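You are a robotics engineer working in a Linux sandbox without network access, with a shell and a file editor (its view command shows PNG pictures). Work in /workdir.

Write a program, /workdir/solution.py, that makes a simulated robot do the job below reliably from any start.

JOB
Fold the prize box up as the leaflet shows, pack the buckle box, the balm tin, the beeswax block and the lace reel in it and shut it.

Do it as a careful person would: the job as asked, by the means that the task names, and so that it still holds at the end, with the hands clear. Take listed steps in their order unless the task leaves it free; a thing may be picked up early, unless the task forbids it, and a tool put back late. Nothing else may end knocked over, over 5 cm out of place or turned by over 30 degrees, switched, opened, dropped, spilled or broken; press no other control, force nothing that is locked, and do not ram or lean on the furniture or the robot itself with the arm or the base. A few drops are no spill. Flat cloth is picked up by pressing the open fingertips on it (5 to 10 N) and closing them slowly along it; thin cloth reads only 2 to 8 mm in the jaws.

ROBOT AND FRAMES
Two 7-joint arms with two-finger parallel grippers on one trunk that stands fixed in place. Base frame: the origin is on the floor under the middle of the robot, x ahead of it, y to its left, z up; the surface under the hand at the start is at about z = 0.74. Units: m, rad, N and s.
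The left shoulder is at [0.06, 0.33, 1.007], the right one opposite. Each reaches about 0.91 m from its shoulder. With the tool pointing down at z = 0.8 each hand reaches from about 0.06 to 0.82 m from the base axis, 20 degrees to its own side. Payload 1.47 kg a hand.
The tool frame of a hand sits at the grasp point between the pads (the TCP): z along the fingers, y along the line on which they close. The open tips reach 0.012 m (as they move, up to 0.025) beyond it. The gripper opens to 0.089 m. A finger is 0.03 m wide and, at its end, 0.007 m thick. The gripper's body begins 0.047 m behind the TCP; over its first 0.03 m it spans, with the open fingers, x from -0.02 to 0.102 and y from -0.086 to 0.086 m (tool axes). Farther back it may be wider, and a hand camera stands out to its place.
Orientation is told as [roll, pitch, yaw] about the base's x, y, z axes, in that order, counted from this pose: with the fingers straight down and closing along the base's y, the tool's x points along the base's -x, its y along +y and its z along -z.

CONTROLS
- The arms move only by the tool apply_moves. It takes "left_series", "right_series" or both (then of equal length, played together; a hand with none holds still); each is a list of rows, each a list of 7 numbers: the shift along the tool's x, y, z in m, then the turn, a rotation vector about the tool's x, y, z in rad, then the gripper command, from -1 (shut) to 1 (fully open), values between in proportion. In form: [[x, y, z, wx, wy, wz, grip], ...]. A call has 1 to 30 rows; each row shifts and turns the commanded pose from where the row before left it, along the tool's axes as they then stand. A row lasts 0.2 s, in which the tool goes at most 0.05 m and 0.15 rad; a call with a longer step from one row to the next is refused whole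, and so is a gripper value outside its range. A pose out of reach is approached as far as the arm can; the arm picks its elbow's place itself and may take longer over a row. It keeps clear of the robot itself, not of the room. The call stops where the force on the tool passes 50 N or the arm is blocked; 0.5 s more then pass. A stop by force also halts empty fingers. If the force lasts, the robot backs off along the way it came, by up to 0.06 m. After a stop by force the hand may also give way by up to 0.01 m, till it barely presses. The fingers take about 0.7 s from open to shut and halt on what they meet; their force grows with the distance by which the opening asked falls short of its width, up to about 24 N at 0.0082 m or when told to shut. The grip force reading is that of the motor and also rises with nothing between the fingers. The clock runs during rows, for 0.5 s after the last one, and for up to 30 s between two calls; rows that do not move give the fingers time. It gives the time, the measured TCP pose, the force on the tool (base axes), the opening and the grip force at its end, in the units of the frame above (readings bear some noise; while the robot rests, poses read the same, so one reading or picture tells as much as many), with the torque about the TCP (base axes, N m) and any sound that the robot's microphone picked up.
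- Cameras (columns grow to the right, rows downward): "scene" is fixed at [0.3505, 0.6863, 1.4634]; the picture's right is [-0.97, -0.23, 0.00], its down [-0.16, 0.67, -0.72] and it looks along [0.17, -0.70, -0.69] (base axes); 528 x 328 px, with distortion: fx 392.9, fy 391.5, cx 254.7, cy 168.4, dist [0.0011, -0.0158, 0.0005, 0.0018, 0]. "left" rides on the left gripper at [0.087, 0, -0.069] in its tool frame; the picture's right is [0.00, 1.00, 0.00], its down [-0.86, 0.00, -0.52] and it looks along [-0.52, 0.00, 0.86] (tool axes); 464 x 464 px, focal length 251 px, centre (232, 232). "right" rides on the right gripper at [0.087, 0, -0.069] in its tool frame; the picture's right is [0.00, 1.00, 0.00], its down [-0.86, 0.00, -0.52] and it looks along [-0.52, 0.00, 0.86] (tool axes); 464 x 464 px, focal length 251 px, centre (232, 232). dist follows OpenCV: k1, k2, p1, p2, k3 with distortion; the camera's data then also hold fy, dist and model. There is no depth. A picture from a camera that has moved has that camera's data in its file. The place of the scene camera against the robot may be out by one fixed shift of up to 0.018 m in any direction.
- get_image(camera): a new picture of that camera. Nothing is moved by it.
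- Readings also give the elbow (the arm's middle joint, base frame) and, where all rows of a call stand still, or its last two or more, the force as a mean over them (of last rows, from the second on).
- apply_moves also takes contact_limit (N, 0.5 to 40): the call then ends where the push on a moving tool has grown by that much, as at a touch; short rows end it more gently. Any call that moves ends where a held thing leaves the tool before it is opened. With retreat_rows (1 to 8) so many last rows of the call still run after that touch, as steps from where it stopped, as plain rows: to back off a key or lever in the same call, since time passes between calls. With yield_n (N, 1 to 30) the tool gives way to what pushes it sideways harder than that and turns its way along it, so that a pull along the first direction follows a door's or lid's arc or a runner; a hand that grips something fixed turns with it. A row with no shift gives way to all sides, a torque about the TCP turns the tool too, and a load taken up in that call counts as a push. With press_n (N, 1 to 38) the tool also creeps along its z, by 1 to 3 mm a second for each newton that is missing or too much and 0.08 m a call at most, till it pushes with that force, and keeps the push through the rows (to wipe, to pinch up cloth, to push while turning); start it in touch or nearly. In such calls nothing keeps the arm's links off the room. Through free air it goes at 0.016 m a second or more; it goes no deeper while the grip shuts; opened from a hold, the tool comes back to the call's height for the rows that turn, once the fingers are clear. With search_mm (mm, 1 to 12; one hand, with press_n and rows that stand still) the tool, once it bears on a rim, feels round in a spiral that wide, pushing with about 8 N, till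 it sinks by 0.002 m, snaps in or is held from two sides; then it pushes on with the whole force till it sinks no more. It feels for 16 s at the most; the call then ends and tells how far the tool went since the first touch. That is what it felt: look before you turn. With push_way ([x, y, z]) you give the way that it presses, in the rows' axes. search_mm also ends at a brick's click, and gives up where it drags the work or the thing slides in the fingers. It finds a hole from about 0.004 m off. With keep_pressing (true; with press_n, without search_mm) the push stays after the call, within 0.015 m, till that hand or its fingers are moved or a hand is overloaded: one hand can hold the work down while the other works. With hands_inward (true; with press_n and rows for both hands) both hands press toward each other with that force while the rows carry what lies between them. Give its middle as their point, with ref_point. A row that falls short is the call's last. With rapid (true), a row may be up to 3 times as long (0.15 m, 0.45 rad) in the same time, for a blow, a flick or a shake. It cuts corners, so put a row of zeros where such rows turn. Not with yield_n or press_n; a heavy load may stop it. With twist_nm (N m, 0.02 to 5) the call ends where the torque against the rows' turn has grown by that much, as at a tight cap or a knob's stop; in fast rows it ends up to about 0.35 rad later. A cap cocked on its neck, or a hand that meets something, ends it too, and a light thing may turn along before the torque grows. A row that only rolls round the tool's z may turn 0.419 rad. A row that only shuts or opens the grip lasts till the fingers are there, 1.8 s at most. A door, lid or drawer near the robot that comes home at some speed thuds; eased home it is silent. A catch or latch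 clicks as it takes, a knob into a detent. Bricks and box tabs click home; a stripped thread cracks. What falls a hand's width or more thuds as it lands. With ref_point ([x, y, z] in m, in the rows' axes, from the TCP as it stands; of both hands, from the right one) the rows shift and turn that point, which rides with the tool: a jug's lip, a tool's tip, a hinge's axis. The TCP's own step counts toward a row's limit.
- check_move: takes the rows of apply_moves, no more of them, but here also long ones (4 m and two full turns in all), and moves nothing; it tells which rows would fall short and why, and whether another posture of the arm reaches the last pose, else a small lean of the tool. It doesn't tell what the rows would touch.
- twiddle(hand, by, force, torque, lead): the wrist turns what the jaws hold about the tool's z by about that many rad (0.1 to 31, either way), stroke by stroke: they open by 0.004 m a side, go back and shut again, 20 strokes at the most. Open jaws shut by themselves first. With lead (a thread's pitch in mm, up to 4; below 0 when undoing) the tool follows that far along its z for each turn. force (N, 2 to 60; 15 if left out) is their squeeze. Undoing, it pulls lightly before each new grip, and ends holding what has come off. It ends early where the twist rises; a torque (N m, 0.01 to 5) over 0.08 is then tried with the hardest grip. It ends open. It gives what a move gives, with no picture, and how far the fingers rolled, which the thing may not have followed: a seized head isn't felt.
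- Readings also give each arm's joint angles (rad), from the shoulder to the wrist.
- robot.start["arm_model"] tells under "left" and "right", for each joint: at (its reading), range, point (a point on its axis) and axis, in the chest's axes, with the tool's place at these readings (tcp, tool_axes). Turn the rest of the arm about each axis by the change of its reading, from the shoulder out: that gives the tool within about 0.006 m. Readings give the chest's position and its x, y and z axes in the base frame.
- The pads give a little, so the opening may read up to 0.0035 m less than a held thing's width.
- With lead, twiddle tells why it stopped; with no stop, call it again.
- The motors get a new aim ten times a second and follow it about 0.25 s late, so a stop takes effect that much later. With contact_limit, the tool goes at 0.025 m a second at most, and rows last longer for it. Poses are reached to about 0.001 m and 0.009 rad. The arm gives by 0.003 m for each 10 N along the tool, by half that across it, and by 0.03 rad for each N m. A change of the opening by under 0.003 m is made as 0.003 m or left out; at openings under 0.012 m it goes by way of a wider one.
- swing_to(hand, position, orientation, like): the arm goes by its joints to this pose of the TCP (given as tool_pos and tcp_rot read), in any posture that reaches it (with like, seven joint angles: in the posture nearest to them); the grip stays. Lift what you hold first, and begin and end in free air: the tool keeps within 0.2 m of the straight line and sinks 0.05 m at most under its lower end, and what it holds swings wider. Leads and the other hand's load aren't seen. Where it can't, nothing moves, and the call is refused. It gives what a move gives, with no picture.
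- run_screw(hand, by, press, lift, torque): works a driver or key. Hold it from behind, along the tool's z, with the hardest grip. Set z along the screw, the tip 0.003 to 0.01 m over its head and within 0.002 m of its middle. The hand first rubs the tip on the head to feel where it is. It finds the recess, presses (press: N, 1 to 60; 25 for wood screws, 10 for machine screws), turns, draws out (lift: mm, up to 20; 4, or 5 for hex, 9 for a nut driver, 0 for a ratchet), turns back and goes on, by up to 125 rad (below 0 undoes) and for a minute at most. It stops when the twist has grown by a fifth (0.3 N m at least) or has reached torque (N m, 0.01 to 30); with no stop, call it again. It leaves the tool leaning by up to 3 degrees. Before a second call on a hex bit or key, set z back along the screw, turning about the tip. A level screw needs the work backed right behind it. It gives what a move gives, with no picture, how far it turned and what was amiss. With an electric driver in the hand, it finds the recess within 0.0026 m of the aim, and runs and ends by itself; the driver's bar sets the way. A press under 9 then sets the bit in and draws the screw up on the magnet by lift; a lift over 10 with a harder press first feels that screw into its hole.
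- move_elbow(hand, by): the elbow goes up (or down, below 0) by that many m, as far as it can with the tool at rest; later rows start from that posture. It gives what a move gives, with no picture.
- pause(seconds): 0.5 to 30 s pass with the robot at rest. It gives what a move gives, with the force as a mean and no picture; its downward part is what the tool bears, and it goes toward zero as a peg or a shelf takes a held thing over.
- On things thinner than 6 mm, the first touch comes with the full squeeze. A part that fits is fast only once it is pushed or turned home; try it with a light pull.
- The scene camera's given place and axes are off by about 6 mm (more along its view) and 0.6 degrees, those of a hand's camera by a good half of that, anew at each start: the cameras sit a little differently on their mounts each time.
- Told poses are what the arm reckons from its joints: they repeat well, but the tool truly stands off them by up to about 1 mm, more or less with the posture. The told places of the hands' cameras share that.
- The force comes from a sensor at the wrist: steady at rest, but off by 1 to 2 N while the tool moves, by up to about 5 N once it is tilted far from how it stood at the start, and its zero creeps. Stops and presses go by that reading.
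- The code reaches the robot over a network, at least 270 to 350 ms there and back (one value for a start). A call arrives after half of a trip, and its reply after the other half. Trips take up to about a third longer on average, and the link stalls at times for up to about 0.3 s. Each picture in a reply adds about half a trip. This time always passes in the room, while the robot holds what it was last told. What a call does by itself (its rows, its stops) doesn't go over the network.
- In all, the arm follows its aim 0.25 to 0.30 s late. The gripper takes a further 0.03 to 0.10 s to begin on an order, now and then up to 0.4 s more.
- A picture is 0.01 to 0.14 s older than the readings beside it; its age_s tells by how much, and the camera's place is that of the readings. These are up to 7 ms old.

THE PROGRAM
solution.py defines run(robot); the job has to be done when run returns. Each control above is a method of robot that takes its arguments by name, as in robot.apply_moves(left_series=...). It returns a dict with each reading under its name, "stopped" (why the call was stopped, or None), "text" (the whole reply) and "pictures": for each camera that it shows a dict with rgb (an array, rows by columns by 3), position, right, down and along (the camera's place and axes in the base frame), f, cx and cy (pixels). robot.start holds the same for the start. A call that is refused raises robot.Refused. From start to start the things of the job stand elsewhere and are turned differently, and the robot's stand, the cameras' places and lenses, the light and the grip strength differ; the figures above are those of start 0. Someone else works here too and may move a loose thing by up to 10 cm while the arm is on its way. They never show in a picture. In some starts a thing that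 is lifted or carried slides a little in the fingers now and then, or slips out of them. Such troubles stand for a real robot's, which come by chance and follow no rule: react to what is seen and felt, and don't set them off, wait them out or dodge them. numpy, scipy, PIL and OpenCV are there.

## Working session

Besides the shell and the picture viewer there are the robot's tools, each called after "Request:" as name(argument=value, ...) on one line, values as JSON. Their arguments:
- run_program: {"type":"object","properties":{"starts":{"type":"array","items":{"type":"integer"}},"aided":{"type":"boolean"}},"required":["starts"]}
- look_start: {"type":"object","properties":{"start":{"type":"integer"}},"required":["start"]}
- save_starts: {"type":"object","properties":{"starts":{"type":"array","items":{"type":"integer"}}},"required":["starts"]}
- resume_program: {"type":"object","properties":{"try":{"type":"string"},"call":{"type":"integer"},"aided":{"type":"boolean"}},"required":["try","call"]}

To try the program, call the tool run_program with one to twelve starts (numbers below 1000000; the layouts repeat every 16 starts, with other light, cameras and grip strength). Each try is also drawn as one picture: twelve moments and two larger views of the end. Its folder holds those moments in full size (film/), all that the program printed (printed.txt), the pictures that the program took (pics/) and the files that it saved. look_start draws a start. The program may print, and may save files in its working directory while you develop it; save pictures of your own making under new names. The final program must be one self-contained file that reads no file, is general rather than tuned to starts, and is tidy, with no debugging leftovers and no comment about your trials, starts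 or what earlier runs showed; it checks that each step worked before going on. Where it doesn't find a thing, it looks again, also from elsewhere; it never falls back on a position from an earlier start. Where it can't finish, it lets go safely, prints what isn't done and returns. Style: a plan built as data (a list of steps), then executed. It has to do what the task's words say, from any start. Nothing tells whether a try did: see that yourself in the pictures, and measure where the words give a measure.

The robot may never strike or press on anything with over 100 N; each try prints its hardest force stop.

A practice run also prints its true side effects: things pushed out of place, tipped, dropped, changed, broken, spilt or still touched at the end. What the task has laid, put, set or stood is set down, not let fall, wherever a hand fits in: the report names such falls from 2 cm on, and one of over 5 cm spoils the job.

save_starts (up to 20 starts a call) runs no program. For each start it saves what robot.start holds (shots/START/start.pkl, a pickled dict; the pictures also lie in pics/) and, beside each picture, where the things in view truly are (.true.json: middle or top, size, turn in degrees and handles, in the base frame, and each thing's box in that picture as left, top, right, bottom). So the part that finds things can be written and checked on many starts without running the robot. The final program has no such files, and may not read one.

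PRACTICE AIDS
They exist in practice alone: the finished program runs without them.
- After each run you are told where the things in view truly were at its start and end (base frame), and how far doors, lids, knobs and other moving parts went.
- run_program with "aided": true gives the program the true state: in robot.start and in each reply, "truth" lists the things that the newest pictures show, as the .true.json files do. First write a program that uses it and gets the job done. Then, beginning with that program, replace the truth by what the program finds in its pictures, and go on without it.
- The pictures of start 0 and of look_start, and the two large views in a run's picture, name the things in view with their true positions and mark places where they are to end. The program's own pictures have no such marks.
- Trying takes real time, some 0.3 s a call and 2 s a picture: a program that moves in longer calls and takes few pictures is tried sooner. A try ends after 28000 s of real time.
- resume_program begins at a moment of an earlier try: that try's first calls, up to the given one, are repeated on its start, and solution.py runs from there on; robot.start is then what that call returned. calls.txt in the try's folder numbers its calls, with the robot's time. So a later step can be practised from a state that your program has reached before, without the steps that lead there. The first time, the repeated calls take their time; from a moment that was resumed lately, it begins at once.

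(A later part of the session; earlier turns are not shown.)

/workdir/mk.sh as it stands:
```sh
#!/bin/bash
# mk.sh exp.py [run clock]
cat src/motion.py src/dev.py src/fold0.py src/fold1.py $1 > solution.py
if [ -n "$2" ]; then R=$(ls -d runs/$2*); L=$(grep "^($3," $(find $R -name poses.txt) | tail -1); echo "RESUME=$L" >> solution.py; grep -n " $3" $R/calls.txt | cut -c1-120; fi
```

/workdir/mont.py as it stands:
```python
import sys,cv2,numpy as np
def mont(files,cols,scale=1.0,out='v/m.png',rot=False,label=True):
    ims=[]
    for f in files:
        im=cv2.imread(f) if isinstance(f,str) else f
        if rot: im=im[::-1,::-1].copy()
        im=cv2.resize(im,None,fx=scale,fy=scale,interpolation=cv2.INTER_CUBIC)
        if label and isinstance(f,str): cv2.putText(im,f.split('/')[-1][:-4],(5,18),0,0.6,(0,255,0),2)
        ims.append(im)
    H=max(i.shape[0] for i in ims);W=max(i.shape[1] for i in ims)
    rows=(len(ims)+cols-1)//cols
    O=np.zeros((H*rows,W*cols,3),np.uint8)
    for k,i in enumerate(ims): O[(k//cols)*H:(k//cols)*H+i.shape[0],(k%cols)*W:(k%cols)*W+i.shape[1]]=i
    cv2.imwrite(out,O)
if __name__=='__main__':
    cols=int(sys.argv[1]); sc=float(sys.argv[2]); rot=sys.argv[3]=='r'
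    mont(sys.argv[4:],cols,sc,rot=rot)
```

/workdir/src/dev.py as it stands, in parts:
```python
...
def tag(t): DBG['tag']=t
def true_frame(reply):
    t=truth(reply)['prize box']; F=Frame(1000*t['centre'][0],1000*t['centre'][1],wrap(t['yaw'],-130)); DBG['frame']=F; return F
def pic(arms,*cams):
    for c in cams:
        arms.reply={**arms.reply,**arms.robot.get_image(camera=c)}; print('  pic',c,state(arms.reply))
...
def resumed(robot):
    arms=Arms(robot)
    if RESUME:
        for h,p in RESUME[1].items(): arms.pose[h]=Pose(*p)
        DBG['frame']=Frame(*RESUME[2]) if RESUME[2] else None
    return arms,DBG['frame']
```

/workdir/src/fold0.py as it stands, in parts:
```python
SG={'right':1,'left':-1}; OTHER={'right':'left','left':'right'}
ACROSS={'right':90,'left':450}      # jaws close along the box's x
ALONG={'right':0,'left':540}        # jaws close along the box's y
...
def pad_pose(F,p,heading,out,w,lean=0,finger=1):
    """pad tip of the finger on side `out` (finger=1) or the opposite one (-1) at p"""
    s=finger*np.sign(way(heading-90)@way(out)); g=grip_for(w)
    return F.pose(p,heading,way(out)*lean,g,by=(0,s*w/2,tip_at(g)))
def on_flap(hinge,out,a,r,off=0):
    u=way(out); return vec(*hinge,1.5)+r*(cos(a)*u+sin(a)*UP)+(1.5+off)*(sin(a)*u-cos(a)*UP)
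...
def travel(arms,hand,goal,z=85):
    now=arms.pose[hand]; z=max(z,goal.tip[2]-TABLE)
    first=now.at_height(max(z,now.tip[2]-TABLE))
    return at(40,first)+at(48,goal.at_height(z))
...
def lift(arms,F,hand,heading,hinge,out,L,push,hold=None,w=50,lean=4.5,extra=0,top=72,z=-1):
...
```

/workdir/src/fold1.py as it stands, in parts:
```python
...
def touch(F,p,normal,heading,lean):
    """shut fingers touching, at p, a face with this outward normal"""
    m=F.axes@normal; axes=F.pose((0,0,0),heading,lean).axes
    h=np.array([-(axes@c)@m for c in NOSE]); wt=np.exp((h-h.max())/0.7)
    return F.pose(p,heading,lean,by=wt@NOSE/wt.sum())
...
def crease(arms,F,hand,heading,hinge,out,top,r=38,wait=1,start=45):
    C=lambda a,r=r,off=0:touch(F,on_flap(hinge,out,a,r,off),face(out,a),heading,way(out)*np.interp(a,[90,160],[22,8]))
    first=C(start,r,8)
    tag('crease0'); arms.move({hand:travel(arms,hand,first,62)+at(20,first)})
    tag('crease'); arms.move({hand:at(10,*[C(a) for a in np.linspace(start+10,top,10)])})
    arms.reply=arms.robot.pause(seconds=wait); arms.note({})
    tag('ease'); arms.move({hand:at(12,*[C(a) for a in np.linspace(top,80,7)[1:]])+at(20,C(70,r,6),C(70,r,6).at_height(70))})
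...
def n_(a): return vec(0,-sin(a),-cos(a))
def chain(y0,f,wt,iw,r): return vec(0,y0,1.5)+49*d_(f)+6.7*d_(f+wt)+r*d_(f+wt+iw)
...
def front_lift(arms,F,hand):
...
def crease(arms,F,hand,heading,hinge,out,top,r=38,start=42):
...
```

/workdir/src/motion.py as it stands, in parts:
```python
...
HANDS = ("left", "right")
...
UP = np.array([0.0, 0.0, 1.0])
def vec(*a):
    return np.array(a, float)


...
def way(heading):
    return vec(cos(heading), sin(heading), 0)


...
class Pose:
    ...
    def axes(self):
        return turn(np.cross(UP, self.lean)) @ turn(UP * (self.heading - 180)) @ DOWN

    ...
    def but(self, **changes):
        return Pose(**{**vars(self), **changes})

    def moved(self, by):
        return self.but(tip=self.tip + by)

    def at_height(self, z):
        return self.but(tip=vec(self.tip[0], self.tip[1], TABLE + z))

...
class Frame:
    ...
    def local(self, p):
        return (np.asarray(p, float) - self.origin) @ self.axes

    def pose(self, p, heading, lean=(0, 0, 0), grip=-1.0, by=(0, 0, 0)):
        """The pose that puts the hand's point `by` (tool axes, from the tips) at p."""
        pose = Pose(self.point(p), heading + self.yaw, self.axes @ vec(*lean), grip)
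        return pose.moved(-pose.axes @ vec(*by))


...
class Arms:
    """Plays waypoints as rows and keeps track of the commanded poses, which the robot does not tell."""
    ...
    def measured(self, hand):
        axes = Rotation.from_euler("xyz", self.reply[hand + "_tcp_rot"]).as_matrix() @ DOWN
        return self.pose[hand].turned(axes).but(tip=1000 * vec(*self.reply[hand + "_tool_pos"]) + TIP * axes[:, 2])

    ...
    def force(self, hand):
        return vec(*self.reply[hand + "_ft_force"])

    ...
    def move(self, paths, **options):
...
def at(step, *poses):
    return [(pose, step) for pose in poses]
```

Request:
resume_program(try="runs/030_start11", call=60, aided=true)

```text
start 11: the program ran to its end; ended at 244 s after 35 calls; force stops 0; side effects: none; picture: runs/033_start11/film.png
truly, at the start (base frame, m): prize box middle [0.411, -0.125, 0.741], turned -90.0 degrees; buckle box middle [0.55, 0.165, 0.762], turned -147.0 degrees; prize box inside top [0.412, -0.125, 0.743], turned -90.0 degrees; balm tin middle [0.491, 0.258, 0.762], turned -147.0 degrees; beeswax block middle [0.406, 0.204, 0.761], turned -147.0 degrees; lace reel middle [0.466, 0.111, 0.762], turned -147.0 degrees; prize box back wall middle [0.512, -0.124, 0.741], turned to -0.0 degrees (shut 90.0, open 0.0); prize box left back ear middle [0.511, -0.008, 0.741], turned to 0.0 degrees (shut 90.0, open 0.0); prize box left side middle [0.41, -0.009, 0.741], turned to 0.0 degrees (shut 90.0, open 0.0); prize box lid middle [0.608, -0.124, 0.741], turned to 0.0 degrees (shut 90.0, open 0.0); prize box right back ear middle [0.512, -0.24, 0.741], turned to 0.0 degrees (shut 90.0, open 0.0); prize box right side middle [0.411, -0.241, 0.741],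 turned to 0.0 degrees (shut 90.0, open 0.0); prize box left lid wing middle [0.611, -0.018, 0.741], turned to 0.0 degrees (shut 90.0, open 0.0); prize box front wall middle [0.309, -0.125, 0.741], turned to -0.0 degrees (shut 90.0, open 0.0); prize box right lid wing middle [0.611, -0.23, 0.741], turned to 0.0 degrees (shut 90.0, open 0.0); small prize board middle [0.481, 0.18, 0.746], turned -147.0 degrees
truly, at the end (base frame, m): prize box middle [0.365, -0.122, 0.742], turned -90.0 degrees; buckle box middle [0.55, 0.165, 0.762], turned -147.0 degrees; prize box inside top [0.367, -0.122, 0.743], turned -90.0 degrees; beeswax block middle [0.406, 0.204, 0.761], turned -147.0 degrees; lace reel middle [0.466, 0.111, 0.762], turned -147.0 degrees; prize box left back ear middle [0.442, -0.058, 0.766], turned to 82.5 degrees (shut 90.0, open 0.0); prize box right front ear middle [0.291, -0.183, 0.766], turned to 89.6 degrees (shut 90.0, open 0.0); prize box right side middle [0.364, -0.213, 0.766], turned to 90.5 degrees (shut 90.0, open 0.0); prize box wall top middle [0.291, -0.121, 0.791], turned to 81.1 degrees (shut 90.0, open 0.0); prize box left side middle [0.366, -0.031, 0.766], turned to 90.4 degrees (shut 90.0, open 0.0); prize box inner wall middle [0.295, -0.121, 0.767], turned to 98.0 degrees (shut 90.0, open 0.0); prize box front wall middle [0.288, -0.121, 0.766], turned to 89.5 degrees (shut 90.0, open 0.0); prize box back wall middle [0.466, -0.123, 0.742], turned to 0.3 degrees (shut 90.0, open 0.0); prize box right back ear middle [0.44, -0.186, 0.766], turned to 84.3 degrees (shut 90.0, open 0.0); prize box left front ear middle [0.292, -0.059, 0.766], turned to 89.6 degrees (shut 90.0, open 0.0); prize box left lid wing middle [0.566, -0.018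, 0.742], turned to 0.0 degrees (shut 90.0, open 0.0)
truly, parts that move: prize box back wall turns from 90 (shut) to 0 (open) degrees: -0 at the start, -0 to 0.6 on the way, 0.3 at the end; prize box left back ear turns from 90 (shut) to 0 (open) degrees: 0 at the start, 0 to 82.5 on the way, 82.5 at the end; prize box left side turns from 90 (shut) to 0 (open) degrees: 0 at the start, 0 to 91.5 on the way, 90.4 at the end; prize box lid turns from 90 (shut) to 0 (open) degrees: 0 at the start, -0.7 to 0 on the way, -0.4 at the end; prize box right back ear turns from 90 (shut) to 0 (open) degrees: 0 at the start, 0 to 84.4 on the way, 84.3 at the end; prize box right side turns from 90 (shut) to 0 (open) degrees: 0 at the start, 0 to 90.7 on the way, 90.5 at the end; prize box left lid wing turns from 90 (shut) to 0 (open) degrees: 0 at the start, 0 to 0 on the way, 0 at the end; prize box front wall turns from 90 (shut) to 0 (open) degrees: -0 at the start, -0 to 90.7 on the way, 89.5 at the end
   edge at -1.8 preload 2.7 z -3.0
roll t=211.0 lF(-2.2,-1.7,31.1) R(-0.7,-31.8,50.9) e2.4/0.4 rF(-0.3,-1.6,3.8) box(2,2,1) 0/0 RS=88 LS=88 RFE=94 LFE=96 RBE=84 LBE=82 FW=91 WT=81 IW=12 
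roll t=213.9 lF(-2.0,-1.7,31.2) R(-0.8,-35.8,9.2) e5.3/0.8 rF(-0.4,2.5,3.9) box(2,2,1) 0/0 RS=91 LS=90 RFE=92 LFE=92 WT=98 IW=52 
push9 t=225.7 L(3.5,48.0,9.7) e22.2/1.2 lF(-7.2,-15.6,37.0) R(-2.1,-47.6,14.9) e19.5/2.7 rF(4.1,28.7,-2.5) box(2,-1,1) 0/0 RFE=90 LFE=90 FW=89 WT=92 IW=69 
push10 t=226.9 L(3.5,47.9,9.7) e22.5/1.2 lF(-7.1,-16.7,37.3) R(-2.1,-50.7,15.7) e19.6/2.6 rF(3.9,27.8,-1.4) box(2,-1,1) 0/0 WT=81 IW=86 
push11 t=228.3 L(3.6,47.6,9.7) e22.5/1.3 lF(-6.4,-16.9,37.2) R(-2.4,-52.9,15.9) e20.2/2.7 rF(5.0,29.5,-1.7) box(2,-2,1) 0/0 WT=75 IW=96 
push12 t=229.6 L(3.6,47.4,9.8) e22.7/1.3 lF(-7.8,-18.4,38.2) R(-2.2,-56.6,16.0) e19.4/2.7 rF(3.4,28.5,-1.8) box(2,-2,1) 0/0 WT=70 IW=107 
down0 t=230.9 lF(-7.4,-18.2,37.8) R(-2.2,-58.1,15.3) e17.6/2.2 rF(4.8,21.8,5.7) box(2,-2,1) -1/0 WT=73 
down1 t=232.2 lF(-7.2,-18.1,37.5) R(-3.1,-58.2,12.9) e16.8/1.9 rF(4.6,17.3,9.3) box(2,-2,1) -1/0 WT=81 IW=100 heard: click, click
down2 t=233.5 lF(-7.1,-17.8,37.3) R(-3.7,-58.2,9.7) e15.6/1.8 rF(1.6,14.1,7.9) box(2,-2,1) -1/0 
down3 t=234.9 lF(-6.8,-17.8,37.2) R(-4.0,-57.9,6.8) e14.8/1.5 rF(-0.5,10.4,9.8) box(2,-2,1) -1/0 
  pic right box(2,-2,1) -1/0
let t=238.3 L(4.1,47.5,9.4) e21.6/1.6 lF(-0.6,-4.7,31.3) R(-4.6,-49.9,9.7) e1.1/0.4 box(2,-2,1) -1/0 IW=98 
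out t=240.4 lF(-0.7,-4.7,31.3) R(-3.6,-49.4,90.8) e1.1/0.4 box(2,-2,1) -1/0 
  pic right box(-1,-3,2) 0/0
```

```bash
cd /workdir && cut -c1-190 runs/024_start11/printed.txt | head -40; grep -n "def front_crease" -A22 runs/024_start11/solution.py | cut -c1-220; tail -12 runs/024_start11/solution.py | cut -c1-200
```

```text
square0 t=161.0 L(-132.8,-0.6,21.5) e0.6/0.4 R(132.6,0.4,21.8) e0.6/0.3 box(0,0,2) 0/0 RS=67 LS=69 RFE=100 LFE=100 RBE=100 LBE=100 
square t=163.5 L(-106.8,-0.3,38.2) e0.9/0.4 lF(-1.4,0.0,0.1) R(105.9,0.6,38.4) e1.4/0.2 rF(1.1,-0.0,-0.4) box(-0,-1,6) 0/1 RS=92 LS=92 
square1 t=165.4 L(-123.8,-0.7,80.2) e0.8/0.4 R(123.4,0.4,80.7) e0.8/0.4 box(-0,-1,2) 0/0 RS=82 LS=83 
  pic right box(-0,-1,2) 0/0
apart t=169.7 L(-29.9,49.8,100.7) e0.7/0.4 R(30.2,-149.4,100.0) e0.7/0.5 box(0,0,2) 0/0 
approach t=173.4 L(1.3,49.1,9.8) e14.2/0.2 lF(-9.1,-5.9,25.9) R(-0.8,-157.6,-1.6) e0.8/0.2 w56 box(1,1,1) 0/0 
edge t=175.1 L(1.4,49.1,9.8) e15.2/1.1 lF(-0.6,-0.1,21.6) R(-0.1,-148.9,-1.8) e0.1/0.2 w57 rF(-0.0,-2.1,0.1) box(1,1,1) 0/0 
edge t=176.2 L(1.4,49.2,9.8) e15.3/1.1 lF(-0.6,0.1,21.7) R(-0.1,-147.8,-2.5) e1.6/0.4 w58 rF(0.7,-6.3,0.6) box(1,1,1) 0/0 
   edge at -2.2 preload 2.3 z -3.0
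lift t=181.6 lF(-0.2,1.0,21.4) R(-0.5,-86.1,91.3) e0.9/0.2 w57 rF(0.2,-1.8,-0.5) box(1,2,1) 0/0 FW=58 WT=10 IW=8 
slide t=184.5 lF(-0.4,0.9,21.3) R(-0.5,-103.3,76.6) e0.6/0.4 w14 rF(-0.4,-1.0,-1.1) box(1,2,1) 0/0 FW=61 WT=7 IW=5 
pinch t=186.1 lF(-0.3,0.7,21.7) R(-0.4,-108.3,74.6) e0.8/0.6 rF(-1.2,1.7,-0.2) box(1,2,2) 0/0 FW=59 WT=9 IW=8 
crease(32, 14, 48) t=187.6 lF(-0.2,0.4,21.5) R(0.1,-116.9,60.8) e1.8/0.4 rF(1.7,-1.7,4.0) box(1,2,1) 0/0 FW=36 WT=16 IW=41 
crease(12, 15, 93) t=189.2 lF(-0.3,0.5,21.5) R(-0.0,-114.8,39.2) e1.5/0.3 rF(1.5,-2.5,4.1) box(1,2,1) 0/0 FW=15 WT=14 IW=91 
crease(12, 15, 93) t=192.1 lF(-0.3,0.7,21.5) rF(1.4,-2.4,3.6) box(1,2,1) 0/0 
ease t=195.2 lF(-0.3,0.6,21.6) R(-0.7,-126.3,89.5) e0.9/0.4 w24 box(1,2,1) 0/0 FW=29 WT=4 IW=50 
shut t=196.5 lF(-0.4,0.7,21.4) R(-0.9,-126.4,89.5) e1.1/0.4 box(1,2,1) 0/0 
behind t=199.2 lF(-0.1,0.6,21.4) R(-0.5,-155.8,39.2) e0.8/0.3 box(1,2,1) 0/0 
in(55, 5, 55) t=202.8 lF(-0.4,0.8,21.5) R(-0.9,-99.0,74.1) e1.2/0.5 rF(-0.2,-1.1,0.0) box(1,2,1) 0/0 FW=52 WT=6 IW=60 
in(75, 7, 62) t=205.3 lF(-0.3,0.9,21.4) R(-0.6,-66.1,76.4) e0.7/0.4 rF(-0.2,-1.5,0.7) box(1,2,1) 0/0 FW=65 WT=9 IW=72 
in(86, 8, 72) t=207.2 lF(-0.3,0.8,21.5) R(-0.4,-48.4,67.7) e1.2/0.1 rF(-0.0,-1.3,1.4) box(1,2,1) 0/0 FW=73 WT=10 IW=83 
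in(90, 10, 85) t=209.1 lF(-0.3,0.8,21.7) R(-0.9,-33.9,56.7) e1.5/0.3 rF(-0.8,-0.9,1.8) box(1,2,1) 0/0 FW=81 IW=90 
in(90, 12, 100) t=210.6 lF(-0.2,0.9,21.4) R(-0.5,-28.9,49.2) e5.8/0.5 rF(2.9,3.5,8.2) box(1,2,1) 0/0 RS=85 LS=84 RFE=107 LFE=104 FW=87 WT=12 IW=93 
in(90, 14, 116) t=212.1 lF(-0.3,0.8,21.6) R(-0.8,-36.7,35.8) e1.8/0.6 rF(0.5,0.3,3.3) box(1,2,1) 0/0 RS=89 LS=88 RFE=91 LFE=90 FW=83 IW=114 
  pic right box(1,2,1) 0/0
in(90, 20, 128) t=214.2 lF(-0.6,0.6,21.8) R(-0.9,-40.1,26.5) e4.5/0.6 rF(0.1,3.1,3.5) box(1,2,1) 0/0 RFE=89 FW=87 IW=126 
in(90, 32, 129) t=215.5 lF(-0.5,0.6,21.7) R(-0.9,-43.5,17.0) e4.2/0.5 rF(-0.8,3.1,4.4) box(1,2,1) 0/0 FW=90 IW=138 
in(90, 50, 120) t=216.8 lF(-0.5,0.6,21.5) R(-1.2,-44.7,14.9) e7.3/0.6 rF(1.6,6.1,6.4) box(1,2,1) 0/0 WT=17 
  pic right box(1,2,1) 0/0
in(90, 72, 104) t=218.5 lF(-0.7,0.4,21.8) R(-1.3,-45.9,12.7) e8.9/0.6 rF(1.6,8.0,8.7) box(1,2,1) 0/0 LS=90 WT=21 
in(90, 90, 90) t=219.7 lF(-0.7,0.1,22.0) R(-1.8,-46.8,10.8) e10.2/0.9 rF(0.9,7.8,9.5) box(1,2,1) 0/0 WT=26 IW=134 
in(90, 90, 90, 3) t=220.8 lF(-1.0,-0.6,22.4) R(-1.8,-48.8,9.7) e10.5/1.2 rF(0.7,12.0,5.1) box(1,1,1) 0/0 WT=31 IW=133 
  pic right box(1,1,1) 0/0
let t=223.1 lF(-1.0,-0.6,22.4) R(-0.5,-43.7,11.7) e1.0/0.3 rF(-0.3,1.2,2.3) box(1,1,1) 0/0 WT=24 IW=129 
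out t=225.0 lF(-1.1,-0.5,22.4) R(-0.2,-44.0,89.8) e0.3/0.1 box(1,1,1) 0/0 RS=82 LS=82 RFE=88 LFE=88 FW=52 WT=14 IW=78 
apart t=227.7 L(-60.2,60.2,129.9) e0.3/0.1 R(89.1,-49.7,130.0) e1.0/0.1 box(-1,0,2) 0/0 
  pic right box(-1,0,2) 0/0
318:def front_crease(arms,F,hand):
319-    hd=ALONG[hand]; out=270; L=102.5
320-    P=lambda p,w,ln,f=1:pad_pose(F,p,hd,out,w,ln,f)
321-    start=P(vec(0,-76.5-L-7,-3),56,9)
322-    tag('approach'); arms.move({hand:travel(arms,hand,start)+at(30,start.moved(UP*7))+at(3,start),OTHER[hand]:hold_path(arms,F,OTHER[hand],(0,48),(0,31),14,ACROSS[OTHER[hand]])})
323-    hinge,pre=catch_edge(arms,F,hand,hd,(0,-76.5),out,L,7,56,9,-3)
324-    y0=hinge[1]+1
325-    skin=lambda f,wt,iw,r:chain(y0,f,wt,iw,r)+1.5*n_(f+wt+iw)
326-    tag('lift'); arms.move({hand:at(6,*[P(skin(f,t/2,t/2,46.8)-UP*3-d_(f)*3,56,np.interp(f,[10,55],[9,13])) for f,t in ((3,6),(8,14),(14,20),(25,22),(40,22),(55,22))])})
327-    tag('slide'); arms.move({hand:at(5,P(skin(57,10,10,27),56,13))+at(4,P(skin(57,10,10,27),30,13),P(skin(57,10,10,27),14,13))})
328-    def pinch(f,wt,iw,r=27,grip=-1): return F.pose(chain(y0,f,wt,iw,r),hd,way(out)*(90-f-wt-iw),grip)
329-    tag('pinch'); arms.move({hand:at(2,pinch(57,10,10))})
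330-    for ft in (((45,12,25),(32,14,48)),((20,15,72),(12,15,93))):
331-        tag(f'crease{ft[-1]}'); arms.move({hand:at(10,*[pinch(*k) for k in ft])})
332-    arms.reply=arms.robot.pause(seconds=2); arms.note({})
333-    tag('ease'); arms.move({hand:at(10,pinch(20,10,70),pinch(27,5,55))+at(10,pinch(27,5,55,grip=grip_for(24)))+at(15,pinch(27,5,55,62,grip_for(24)))})
334-    tag('shut'); arms.move({hand:at(10,arms.pose[hand].but(grip=-1))})
335-    return y0
336-def roll(arms,F,hand,y0,ks=None):
337-    hd=ALONG[hand]
338-    def press(f,wt,iw,more=0,r=35):
339-        a=f+wt+iw
340-        return touch(F,chain(y0,f,wt,iw,r)+(1.5-more)*n_(a),n_(a),hd,way(270)*np.interp(a,[100,180,220,270],[22,0,-10,-18]))
    S=lambda h,a,off=0:touch(F,on_flap((SG[h]*91.5,0),90-90*SG[h],a,40,off),face(90-90*SG[h],a),ALONG[h],vec(SG[h]*14,0,0))
    tag('square0'); arms.move({h:travel(arms,h,S(h,60,8),75)+at(25,S(h,60,8)) for h in HANDS})
    tag('square'); arms.move({h:at(6,S(h,75),S(h,top),S(h,top),S(h,top)) for h in HANDS})
    tag('square1'); arms.move({h:at(10,S(h,70,4))+at(25,S(h,70,4).at_height(80)) for h in HANDS})
def run(robot):
    arms=Arms(robot); F=true_frame(robot.start)
    square(arms,F); pic(arms,'right'); F=true_frame(arms.reply)
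    tag('apart'); arms.move({'right':travel(arms,'right',F.pose((30,-150,100),0)),'left':travel(arms,'left',F.pose((-30,50,100),450))})
    y0=front_crease(arms,F,'right')
    roll(arms,F,'right',y0)
    tag('apart'); arms.move({'right':travel(arms,'right',F.pose((90,-50,130),0)),'left':travel(arms,'left',F.pose((-60,60,130),450))})
    pic(arms,'right')
```

```bash
cd /workdir && ls runs/033_start11 runs/033_start11/pics; python3 mont.py 2 1.4 n runs/033_start11/pics/*.png
```

```text
runs/033_start11:
calls.txt
film
film.png
pics
poses.txt
printed.txt
solution.py

runs/033_start11/pics:
121_right.json
121_right.png
125_right.json
125_right.png
```

View /workdir/v/m.png

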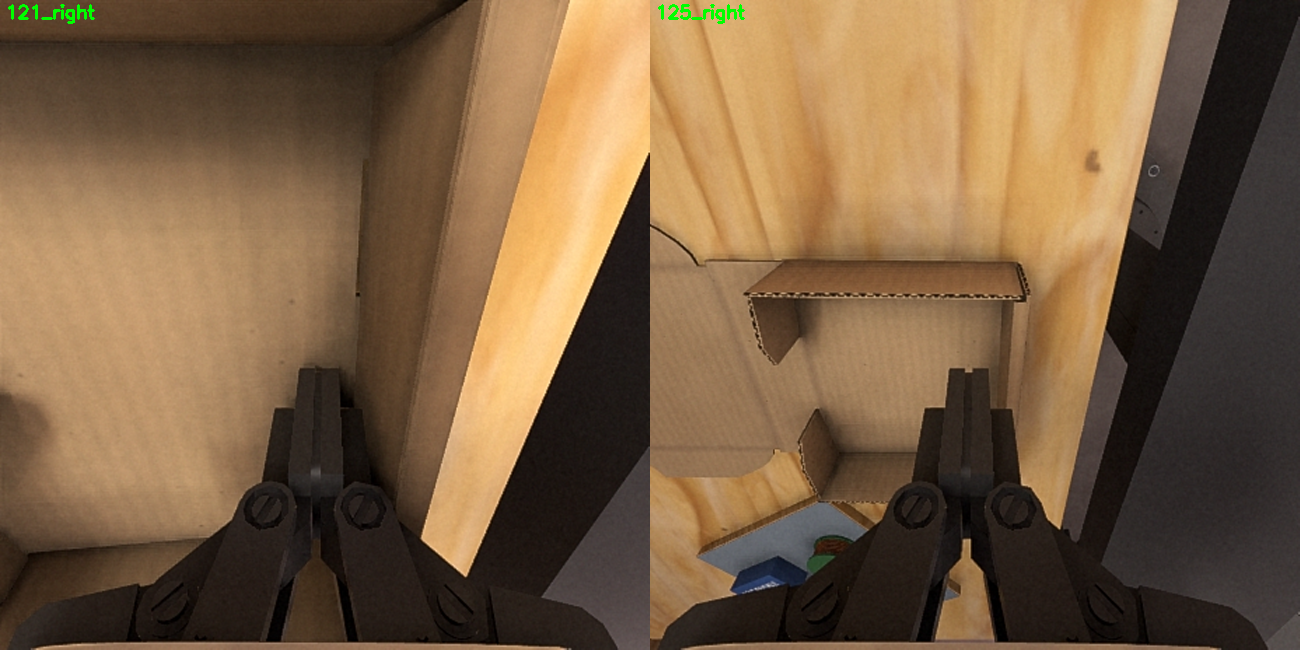

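```bash
cd /workdir && cat > e9.py <<'EOF'
def run(robot):
    arms=Arms(robot); F=true_frame(robot.start); hand='right'; hd=270
    y0=front_lift(arms,F,'right')
    def press(f,wt,iw,more=0,r=35):
        a=f+wt+iw
        return touch(F,chain(y0,f,wt,iw,r)+(1.5-more)*n_(a),n_(a),hd,way(270)*np.interp(a,[100,180,220,270],[16,4,-2,-2]))
    first=press(46,15,0,-6)
    tag('behind'); arms.move({hand:at(20,arms.pose[hand].at_height(125),first.at_height(125),first)})
    tag('roll'); arms.move({hand:at(5,*[press(*k) for k in ((65,28,3),(85,36,6),(90,50,8),(90,80,10),(90,90,35),(90,90,55,0,42),(90,90,66,0,44))])})
    Y=F.axes@vec(0,1,0)
    h=arms.pose['left']
    for i in range(1,14):
        f=arms.force(hand)@Y; z=F.local(arms.measured(hand).tip)[2]
        dz=np.clip(4.5+0.45*i-z,-3,3)*0.7-0.3
        tag(f'push{i}'); arms.move({hand:at(3,arms.pose[hand].moved(-Y*3+UP*dz)),'left':at(3,h.moved(Y*max(0,f-3)*0.35))})
        if arms.force(hand)@Y>36 or 'click' in arms.reply['text'] or F.local(arms.measured(hand).tip)[1]<-53: break
    for i in range(4):
        tag(f'down{i}'); arms.move({hand:at(3,arms.pose[hand].moved(-UP*2.5))})
        if 'click' in arms.reply['text']: break
    tag('let'); arms.move({hand:at(3,arms.measured(hand).moved(Y*8+UP*2)),'left':at(1,h)})
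    top=F.pose((0,-73,53),270)
    tag('out'); arms.move({hand:at(20,arms.pose[hand].at_height(65).but(lean=vec(0,0,0)),top.at_height(65),top.at_height(56))})
    for z in (50,46,42):
        tag(f'seat'); arms.move({hand:at(2,top.at_height(z))})
    tag('out'); arms.move({hand:at(20,top.at_height(80))})
    tag('apart'); arms.move({'right':travel(arms,'right',F.pose((90,-50,130),90)),'left':travel(arms,'left',F.pose((-90,60,130),450))})
    pic(arms,'right')
EOF
./mk.sh e9.py
```

```text
(no output)
```

Request:
resume_program(try="runs/030_start11", call=60, aided=true)

```text
start 11: the program ran to its end; ended at 259 s after 37 calls; force stops 0; side effects: none; picture: runs/034_start11/film.png
truly, at the start (base frame, m): prize box middle [0.411, -0.125, 0.741], turned -90.0 degrees; buckle box middle [0.55, 0.165, 0.762], turned -147.0 degrees; prize box inside top [0.412, -0.125, 0.743], turned -90.0 degrees; balm tin middle [0.491, 0.258, 0.762], turned -147.0 degrees; beeswax block middle [0.406, 0.204, 0.761], turned -147.0 degrees; lace reel middle [0.466, 0.111, 0.762], turned -147.0 degrees; prize box back wall middle [0.512, -0.124, 0.741], turned to -0.0 degrees (shut 90.0, open 0.0); prize box left back ear middle [0.511, -0.008, 0.741], turned to 0.0 degrees (shut 90.0, open 0.0); prize box left side middle [0.41, -0.009, 0.741], turned to 0.0 degrees (shut 90.0, open 0.0); prize box lid middle [0.608, -0.124, 0.741], turned to 0.0 degrees (shut 90.0, open 0.0); prize box right back ear middle [0.512, -0.24, 0.741], turned to 0.0 degrees (shut 90.0, open 0.0); prize box right side middle [0.411, -0.241, 0.741], turned to 0.0 degrees (shut 90.0, open 0.0); prize box left lid wing middle [0.611, -0.018, 0.741], turned to 0.0 degrees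 (shut 90.0, open 0.0); prize box front wall middle [0.309, -0.125, 0.741], turned to -0.0 degrees (shut 90.0, open 0.0); prize box right lid wing middle [0.611, -0.23, 0.741], turned to 0.0 degrees (shut 90.0, open 0.0); small prize board middle [0.481, 0.18, 0.746], turned -147.0 degrees
truly, at the end (base frame, m): prize box middle [0.367, -0.123, 0.741], turned -90.0 degrees; buckle box middle [0.55, 0.165, 0.762], turned -147.0 degrees; prize box inside top [0.368, -0.123, 0.743], turned -90.0 degrees; beeswax block middle [0.406, 0.204, 0.761], turned -147.0 degrees; lace reel middle [0.466, 0.111, 0.762], turned -147.0 degrees; prize box left back ear middle [0.443, -0.059, 0.766], turned to 82.5 degrees (shut 90.0, open 0.0); prize box right front ear middle [0.293, -0.185, 0.766], turned to 89.6 degrees (shut 90.0, open 0.0); prize box right side middle [0.367, -0.214, 0.766], turned to 90.6 degrees (shut 90.0, open 0.0); prize box wall top middle [0.293, -0.123, 0.79], turned to 91.7 degrees (shut 90.0, open 0.0); prize box left side middle [0.366, -0.032, 0.766], turned to 90.5 degrees (shut 90.0, open 0.0); prize box inner wall middle [0.297, -0.123, 0.766], turned to 87.4 degrees (shut 90.0, open 0.0); prize box front wall middle [0.29, -0.123, 0.766], turned to 89.4 degrees (shut 90.0, open 0.0); prize box right back ear middle [0.443, -0.186, 0.766], turned to 84.3 degrees (shut 90.0, open 0.0); prize box back wall middle [0.468, -0.123, 0.742], turned to 0.0 degrees (shut 90.0, open 0.0); prize box left front ear middle [0.293, -0.061, 0.766], turned to 89.6 degrees (shut 90.0, open 0.0); prize box left lid wing middle [0.567, -0.017, 0.742], turned to 0.0 degrees (shut 90.0, open 0.0)
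truly, parts that move: prize box back wall turns from 90 (shut) to 0 (open) degrees: -0 at the start, -0 to 0.2 on the way, 0 at the end; prize box left back ear turns from 90 (shut) to 0 (open) degrees: 0 at the start, 0 to 82.5 on the way, 82.5 at the end; prize box left side turns from 90 (shut) to 0 (open) degrees: 0 at the start, 0 to 91.5 on the way, 90.5 at the end; prize box lid turns from 90 (shut) to 0 (open) degrees: 0 at the start, -0.2 to 0 on the way, -0.1 at the end; prize box right back ear turns from 90 (shut) to 0 (open) degrees: 0 at the start, 0 to 84.4 on the way, 84.3 at the end; prize box right side turns from 90 (shut) to 0 (open) degrees: 0 at the start, 0 to 90.7 on the way, 90.6 at the end; prize box left lid wing turns from 90 (shut) to 0 (open) degrees: 0 at the start, 0 to 0 on the way, 0 at the end; prize box front wall turns from 90 (shut) to 0 (open) degrees: -0 at the start, -0 to 90.7 on the way, 89.4 at the end
l t=222.3 lF(-1.6,-1.2,31.0) R(-0.1,-29.4,12.2) e3.9/0.7 rF(0.7,2.1,3.1) box(2,2,1) 0/0 RS=91 LS=91 RFE=92 LFE=92 WT=98 IW=52 
push1 t=223.7 L(3.1,50.3,9.2) e21.4/1.5 lF(-1.6,-1.2,31.1) R(0.3,-32.5,9.5) e3.7/0.7 rF(-0.4,2.3,2.8) box(2,2,1) 0/0 IW=57 
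push2 t=225.0 L(3.1,50.3,9.2) e21.4/1.5 lF(-1.7,-1.4,31.4) R(0.2,-32.8,8.8) e6.9/0.5 rF(0.8,5.3,6.2) box(2,2,1) 0/0 RFE=90 LFE=90 
push3 t=226.3 L(3.2,50.3,9.2) e21.3/1.4 lF(-2.4,-2.1,31.9) R(0.0,-33.2,8.4) e10.1/0.7 rF(1.9,9.1,9.1) box(2,2,1) 0/0 IW=59 
push4 t=227.6 L(3.2,50.3,9.3) e21.1/1.4 lF(-2.8,-4.2,32.5) R(-0.1,-33.6,7.8) e12.9/0.9 rF(3.7,11.6,11.7) box(2,2,1) 0/0 
push5 t=228.9 L(3.1,50.3,9.3) e21.0/1.2 lF(-4.7,-6.1,33.3) R(-0.2,-34.7,7.5) e15.0/1.1 rF(3.6,14.4,13.5) box(2,2,1) 0/0 FW=89 WT=97 IW=62 
push6 t=230.2 L(3.1,50.3,9.3) e20.9/1.1 lF(-4.8,-7.8,33.5) R(-0.2,-34.9,7.5) e17.7/1.5 rF(2.6,18.4,14.4) box(2,2,1) 0/0 
push7 t=231.5 L(3.2,50.3,9.4) e21.0/1.0 lF(-4.8,-9.4,34.2) R(-0.0,-35.6,7.7) e20.0/1.9 rF(4.2,23.4,12.5) box(2,2,1) 0/0 WT=95 IW=65 
push8 t=232.8 L(3.1,50.2,9.4) e21.1/1.0 lF(-4.7,-10.7,34.6) R(-0.2,-39.1,7.6) e19.4/1.7 rF(4.2,22.4,12.4) box(2,2,1) 0/0 WT=85 IW=80 
push9 t=234.1 L(3.1,50.2,9.4) e21.1/1.1 lF(-4.8,-10.8,34.8) R(-0.2,-42.1,7.6) e19.3/1.8 rF(3.8,22.7,12.4) box(2,2,1) 0/0 WT=78 IW=90 
push10 t=235.5 L(3.1,50.1,9.4) e21.1/1.1 lF(-4.7,-10.9,34.9) R(-0.4,-46.6,7.4) e17.5/1.6 rF(3.6,20.9,10.9) box(2,2,1) 0/0 WT=71 IW=103 
push11 t=236.8 L(3.3,49.6,9.4) e21.1/1.0 lF(-6.0,-11.0,35.1) R(-0.3,-52.0,6.5) e14.6/1.6 rF(1.3,18.8,3.3) box(2,1,1) 0/0 WT=76 
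push12 t=238.1 L(3.7,48.0,9.4) e21.4/1.1 lF(-4.8,-11.1,34.6) R(0.2,-53.7,6.5) e15.4/1.9 rF(1.2,22.2,-2.5) box(3,-0,1) 0/0 
down0 t=239.3 lF(-4.4,-10.9,34.4) R(0.3,-53.7,6.2) e15.9/1.7 rF(4.1,19.7,8.4) box(3,-0,1) 0/0 WT=79 
down1 t=240.4 lF(-4.5,-11.0,34.6) R(-0.3,-53.4,4.4) e16.5/1.6 rF(3.3,19.4,9.8) box(3,-0,1) 0/0 WT=80 IW=100 heard: click, click
let t=243.1 L(3.7,47.9,9.3) e21.3/1.4 lF(-1.2,-4.1,31.8) R(0.3,-45.2,6.0) e0.7/0.5 box(3,-0,1) 0/0 IW=98 
out t=245.2 lF(-1.5,-4.1,31.9) R(0.4,-72.9,56.1) e0.4/0.3 box(3,-0,1) 0/0 
seat t=246.9 lF(-1.2,-4.0,31.6) R(0.5,-72.4,53.0) e3.1/0.3 rF(2.2,-1.8,8.5) box(3,-0,1) 0/0 FW=90 
seat t=248.2 lF(-1.1,-3.8,31.4) R(0.5,-72.3,52.0) e6.1/0.4 rF(5.3,-4.2,17.1) box(3,-0,1) 0/0 WT=87 IW=92 
seat t=249.5 lF(-1.0,-3.7,31.3) R(0.4,-72.1,51.5) e9.5/0.4 rF(9.7,-7.9,29.5) box(3,-0,1) 0/0 WT=92 IW=88 
out t=251.6 lF(-1.1,-4.0,31.7) R(0.7,-72.7,79.9) e0.8/0.2 box(3,-0,1) 0/0 
  pic right box(-0,-1,1) 0/0
```

```bash
cd /workdir && tail -3 runs/034_start11/calls.txt; tail -1 runs/034_start11/poses.txt | cut -c1-60; cat >> src/fold1.py <<'EOF'
def flap_up(arms,F,hand,hd,hinge,out,L,push,hold,top,leans=(18,24)):
    hinge=lift(arms,F,hand,hd,hinge,out,L,push,hold)
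    r=L-11
    H=lambda a,r=r,w=50:pad_pose(F,on_flap(hinge,out,a,r),hd,out,w,np.interp(a,[72,110],leans))
    tag('over'); arms.move({hand:at(5,H(76))+at(8,*[H(a,r,np.interp(a,[80,120],[50,26])) for a in (85,95,105,115)])+at(10,H(100,r+6,26),H(85,L+3,26),H(80,L+15,26))})
    arms.move({hand:at(10,arms.pose[hand].but(grip=-1))})
    crease(arms,F,hand,hd,hinge,out,top,r=L-9)
EOF
cat > e10.py <<'EOF'
def run(robot):
    arms,F=resumed(robot); F=true_frame(robot.start)
    for hand in ('right','left'):
        sg=SG[hand]
        tag('apart'); arms.move({h:travel(arms,h,F.pose((SG[h]*130,200,90),ACROSS[h] if h==hand else ALONG[h])) for h in HANDS})
        flap_up(arms,F,hand,ACROSS[hand],(sg*87,212),90-90*sg,39,14,((-sg*20,205),(-sg*22,0)),155)
    tag('apart'); arms.move({'right':travel(arms,'right',F.pose((60,280,90),0)),'left':travel(arms,'left',F.pose((-60,160,90),540))})
    pic(arms,'right')
    flap_up(arms,F,'right',0,(25,269),90,40,14,((-30,170),(-15,-20)),166)
    tag('apart'); arms.move({'right':travel(arms,'right',F.pose((90,150,130),0)),'left':travel(arms,'left',F.pose((-120,60,130),540))})
    pic(arms,'right')
EOF
./mk.sh e10.py 034 $(tail -1 runs/034_start11/poses.txt | cut -d, -f1 | tr -d '(')
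```

```text
95 251.6 s apply_moves
96 258.1 s apply_moves
97 258.5 s get_image
(258.1, {'left': ([428.0, -32.999999999999986, 870.0], 360.0
96:96 258.1 s apply_moves
```

Request:
resume_program(try="runs/034_start11", call=96, aided=true)

```text
start 11: the program crashed; ended at 382 s after 53 calls; force stops 0; side effects: prize box lid is still touched; picture: runs/035_start11/film.png
truly, at the start (base frame, m): prize box middle [0.411, -0.125, 0.741], turned -90.0 degrees; buckle box middle [0.55, 0.165, 0.762], turned -147.0 degrees; prize box inside top [0.412, -0.125, 0.743], turned -90.0 degrees; balm tin middle [0.491, 0.258, 0.762], turned -147.0 degrees; beeswax block middle [0.406, 0.204, 0.761], turned -147.0 degrees; lace reel middle [0.466, 0.111, 0.762], turned -147.0 degrees; prize box back wall middle [0.512, -0.124, 0.741], turned to -0.0 degrees (shut 90.0, open 0.0); prize box left back ear middle [0.511, -0.008, 0.741], turned to 0.0 degrees (shut 90.0, open 0.0); prize box left side middle [0.41, -0.009, 0.741], turned to 0.0 degrees (shut 90.0, open 0.0); prize box lid middle [0.608, -0.124, 0.741], turned to 0.0 degrees (shut 90.0, open 0.0); prize box right back ear middle [0.512, -0.24, 0.741], turned to 0.0 degrees (shut 90.0, open 0.0); prize box right side middle [0.411, -0.241, 0.741], turned to 0.0 degrees (shut 90.0, open 0.0); prize box left lid wing middle [0.611, -0.018, 0.741], turned to 0.0 degrees (shut 90.0, open 0.0); prize box front wall middle [0.309, -0.125, 0.741], turned to -0.0 degrees (shut 90.0, open 0.0); prize box right lid wing middle [0.611, -0.23, 0.741], turned to 0.0 degrees (shut 90.0, open 0.0); small prize board middle [0.481, 0.18, 0.746], turned -147.0 degrees
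truly, at the end (base frame, m): prize box middle [0.366, -0.114, 0.742], turned -93.0 degrees; prize box inside top [0.368, -0.114, 0.743], turned -93.0 degrees; beeswax block middle [0.406, 0.204, 0.761], turned -147.0 degrees; lace reel middle [0.466, 0.111, 0.762], turned -147.0 degrees; prize box lid middle [0.563, -0.124, 0.741], turned to 0.0 degrees (shut 90.0, open 0.0); prize box left lid wing middle [0.571, -0.038, 0.76], turned to 93.1 degrees (shut 90.0, open 0.0); prize box back wall middle [0.468, -0.119, 0.741], turned to -0.0 degrees (shut 90.0, open 0.0); prize box lid flap middle [0.653, -0.128, 0.75], turned to 24.0 degrees (shut 90.0, open 0.0); prize box left back ear middle [0.446, -0.054, 0.766], turned to 82.4 degrees (shut 90.0, open 0.0); prize box right lid wing middle [0.562, -0.21, 0.76], turned to 93.5 degrees (shut 90.0, open 0.0); prize box right back ear middle [0.439, -0.181, 0.766], turned to 84.2 degrees (shut 90.0, open 0.0); prize box left side middle [0.371, -0.023, 0.766], turned to 90.5 degrees (shut 90.0, open 0.0); box leaflet middle [0.834, -0.266, 0.873], turned -99.0 degrees; prize box right side middle [0.362, -0.205, 0.766], turned to 90.5 degrees (shut 90.0, open 0.0); prize box inner wall middle [0.297, -0.11, 0.766], turned to 87.4 degrees (shut 90.0, open 0.0); prize box left front ear middle [0.296, -0.048, 0.766], turned to 89.6 degrees (shut 90.0, open 0.0)
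truly, parts that move: prize box back wall turns from 90 (shut) to 0 (open) degrees: -0 at the start, -0 to 0.2 on the way, -0 at the end; prize box left back ear turns from 90 (shut) to 0 (open) degrees: 0 at the start, 0 to 82.5 on the way, 82.4 at the end; prize box left side turns from 90 (shut) to 0 (open) degrees: 0 at the start, 0 to 91.5 on the way, 90.5 at the end; prize box lid turns from 90 (shut) to 0 (open) degrees: 0 at the start, -0.2 to 0 on the way, 0 at the end; prize box right back ear turns from 90 (shut) to 0 (open) degrees: 0 at the start, 0 to 84.4 on the way, 84.2 at the end; prize box right side turns from 90 (shut) to 0 (open) degrees: 0 at the start, 0 to 90.7 on the way, 90.5 at the end; prize box left lid wing turns from 90 (shut) to 0 (open) degrees: 0 at the start, 0 to 155.5 on the way, 93.1 at the end; prize box front wall turns from 90 (shut) to 0 (open) degrees: -0 at the start, -0 to 90.7 on the way, 89.4 at the end
 aim 163.2
crease t=301.1 lF(-5.7,-1.1,14.1) rF(3.0,0.1,2.3) box(-6,3,2) 0/0 
ease t=304.8 lF(-5.8,-1.2,14.2) R(111.5,212.5,70.7) e1.0/0.2 box(-6,3,2) 0/0 RW=94 
   edge at 5.7 preload 12.3 z -1.0
over t=326.6 L(-91.3,212.2,60.0) e1.1/0.3 w26 rF(4.4,-1.3,19.4) box(-3,5,2) 0/0 RFE=90 LW=52 
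over t=327.9 L(-91.3,211.7,59.9) e0.7/0.2 rF(4.5,-1.6,19.6) box(-3,5,2) 0/0 
crease t=333.3 L(-72.5,212.7,14.1) e2.9/0.1 lF(-3.7,-1.5,3.2) rF(4.7,-1.6,19.4) box(-3,5,2) 0/0 LW=149 
crease t=337.2 lF(-3.6,-0.7,2.5) rF(4.5,-1.5,19.4) box(-3,5,2) 0/0 
   est 150.8 aim 161
crease t=338.3 L(-72.0,212.5,13.3) e3.6/0.2 lF(-3.8,-0.3,2.8) rF(4.7,-1.6,19.7) box(-3,5,2) 0/0 LW=151 
crease t=342.2 lF(-3.8,-0.1,2.7) rF(4.3,-1.2,19.3) box(-3,5,2) 0/0 
   est 152.8 aim 163.9
crease t=343.3 L(-70.6,212.6,12.2) e3.0/0.1 lF(-3.3,-0.3,2.2) rF(4.5,-1.4,19.4) box(-3,5,2) 0/0 LW=156 
crease t=347.2 lF(-3.5,-0.4,2.7) rF(4.5,-1.3,19.3) box(-3,5,2) 0/0 
   est 156.0 aim 165.5
crease t=353.0 lF(-3.4,-0.5,2.7) rF(4.6,-1.3,19.6) box(-3,5,2) 0/0 
ease t=356.3 L(-119.9,212.0,71.1) e1.2/0.1 rF(4.5,-1.3,19.1) box(-3,5,2) 0/0 LW=93 
  pic right box(-3,3,2) 0/0 LFE=90 WT=92
   edge at -2.8 preload 8.8 z -1.0
over t=379.1 lF(-1.6,-4.8,12.8) R(25.7,265.2,60.6) e1.0/0.1 w26 box(-9,-1,2) -3/0 FL=24 
over t=380.5 lF(-1.6,-4.6,12.9) R(25.5,264.7,60.4) e0.6/0.1 box(-9,-1,2) -3/0 
crease0 t=382.1 lF(-1.6,-4.6,12.6) R(26.3,287.3,61.8) e58.9/0.9 box(-9,-1,2) -3/0 right hand out of reach, approached as far as the arm can: row 2 (row 2: the arm is stretched; short by 0.017 m and 0.017 rad)
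Traceback (most recent call last):
  File "solution.py", line 466, in run
    flap_up(arms,F,'right',0,(25,269),90,40,14,((-30,170),(-15,-20)),166)
    ~~~~~~~^^^^^^^^^^^^^^^^^^^^^^^^^^^^^^^^^^^^^^^^^^^^^^^^^^^^^^^^^^^^^^
  File "solution.py", line 457, in flap_up
    crease(arms,F,hand,hd,hinge,out,top,r=L-9)
    ~~~~~~^^^^^^^^^^^^^^^^^^^^^^^^^^^^^^^^^^^^
  File "solution.py", line 430, in crease
    tag('crease0'); arms.move({hand:travel(arms,hand,first,62)+at(20,first)})
                    ~~~~~~~~~^^^^^^^^^^^^^^^^^^^^^^^^^^^^^^^^^^^^^^^^^^^^^^^^
  File "solution.py", line 178, in move
    raise Trouble("the " + short[0] + " hand did not reach its place")
<run_path>.Trouble: the right hand did not reach its place
```

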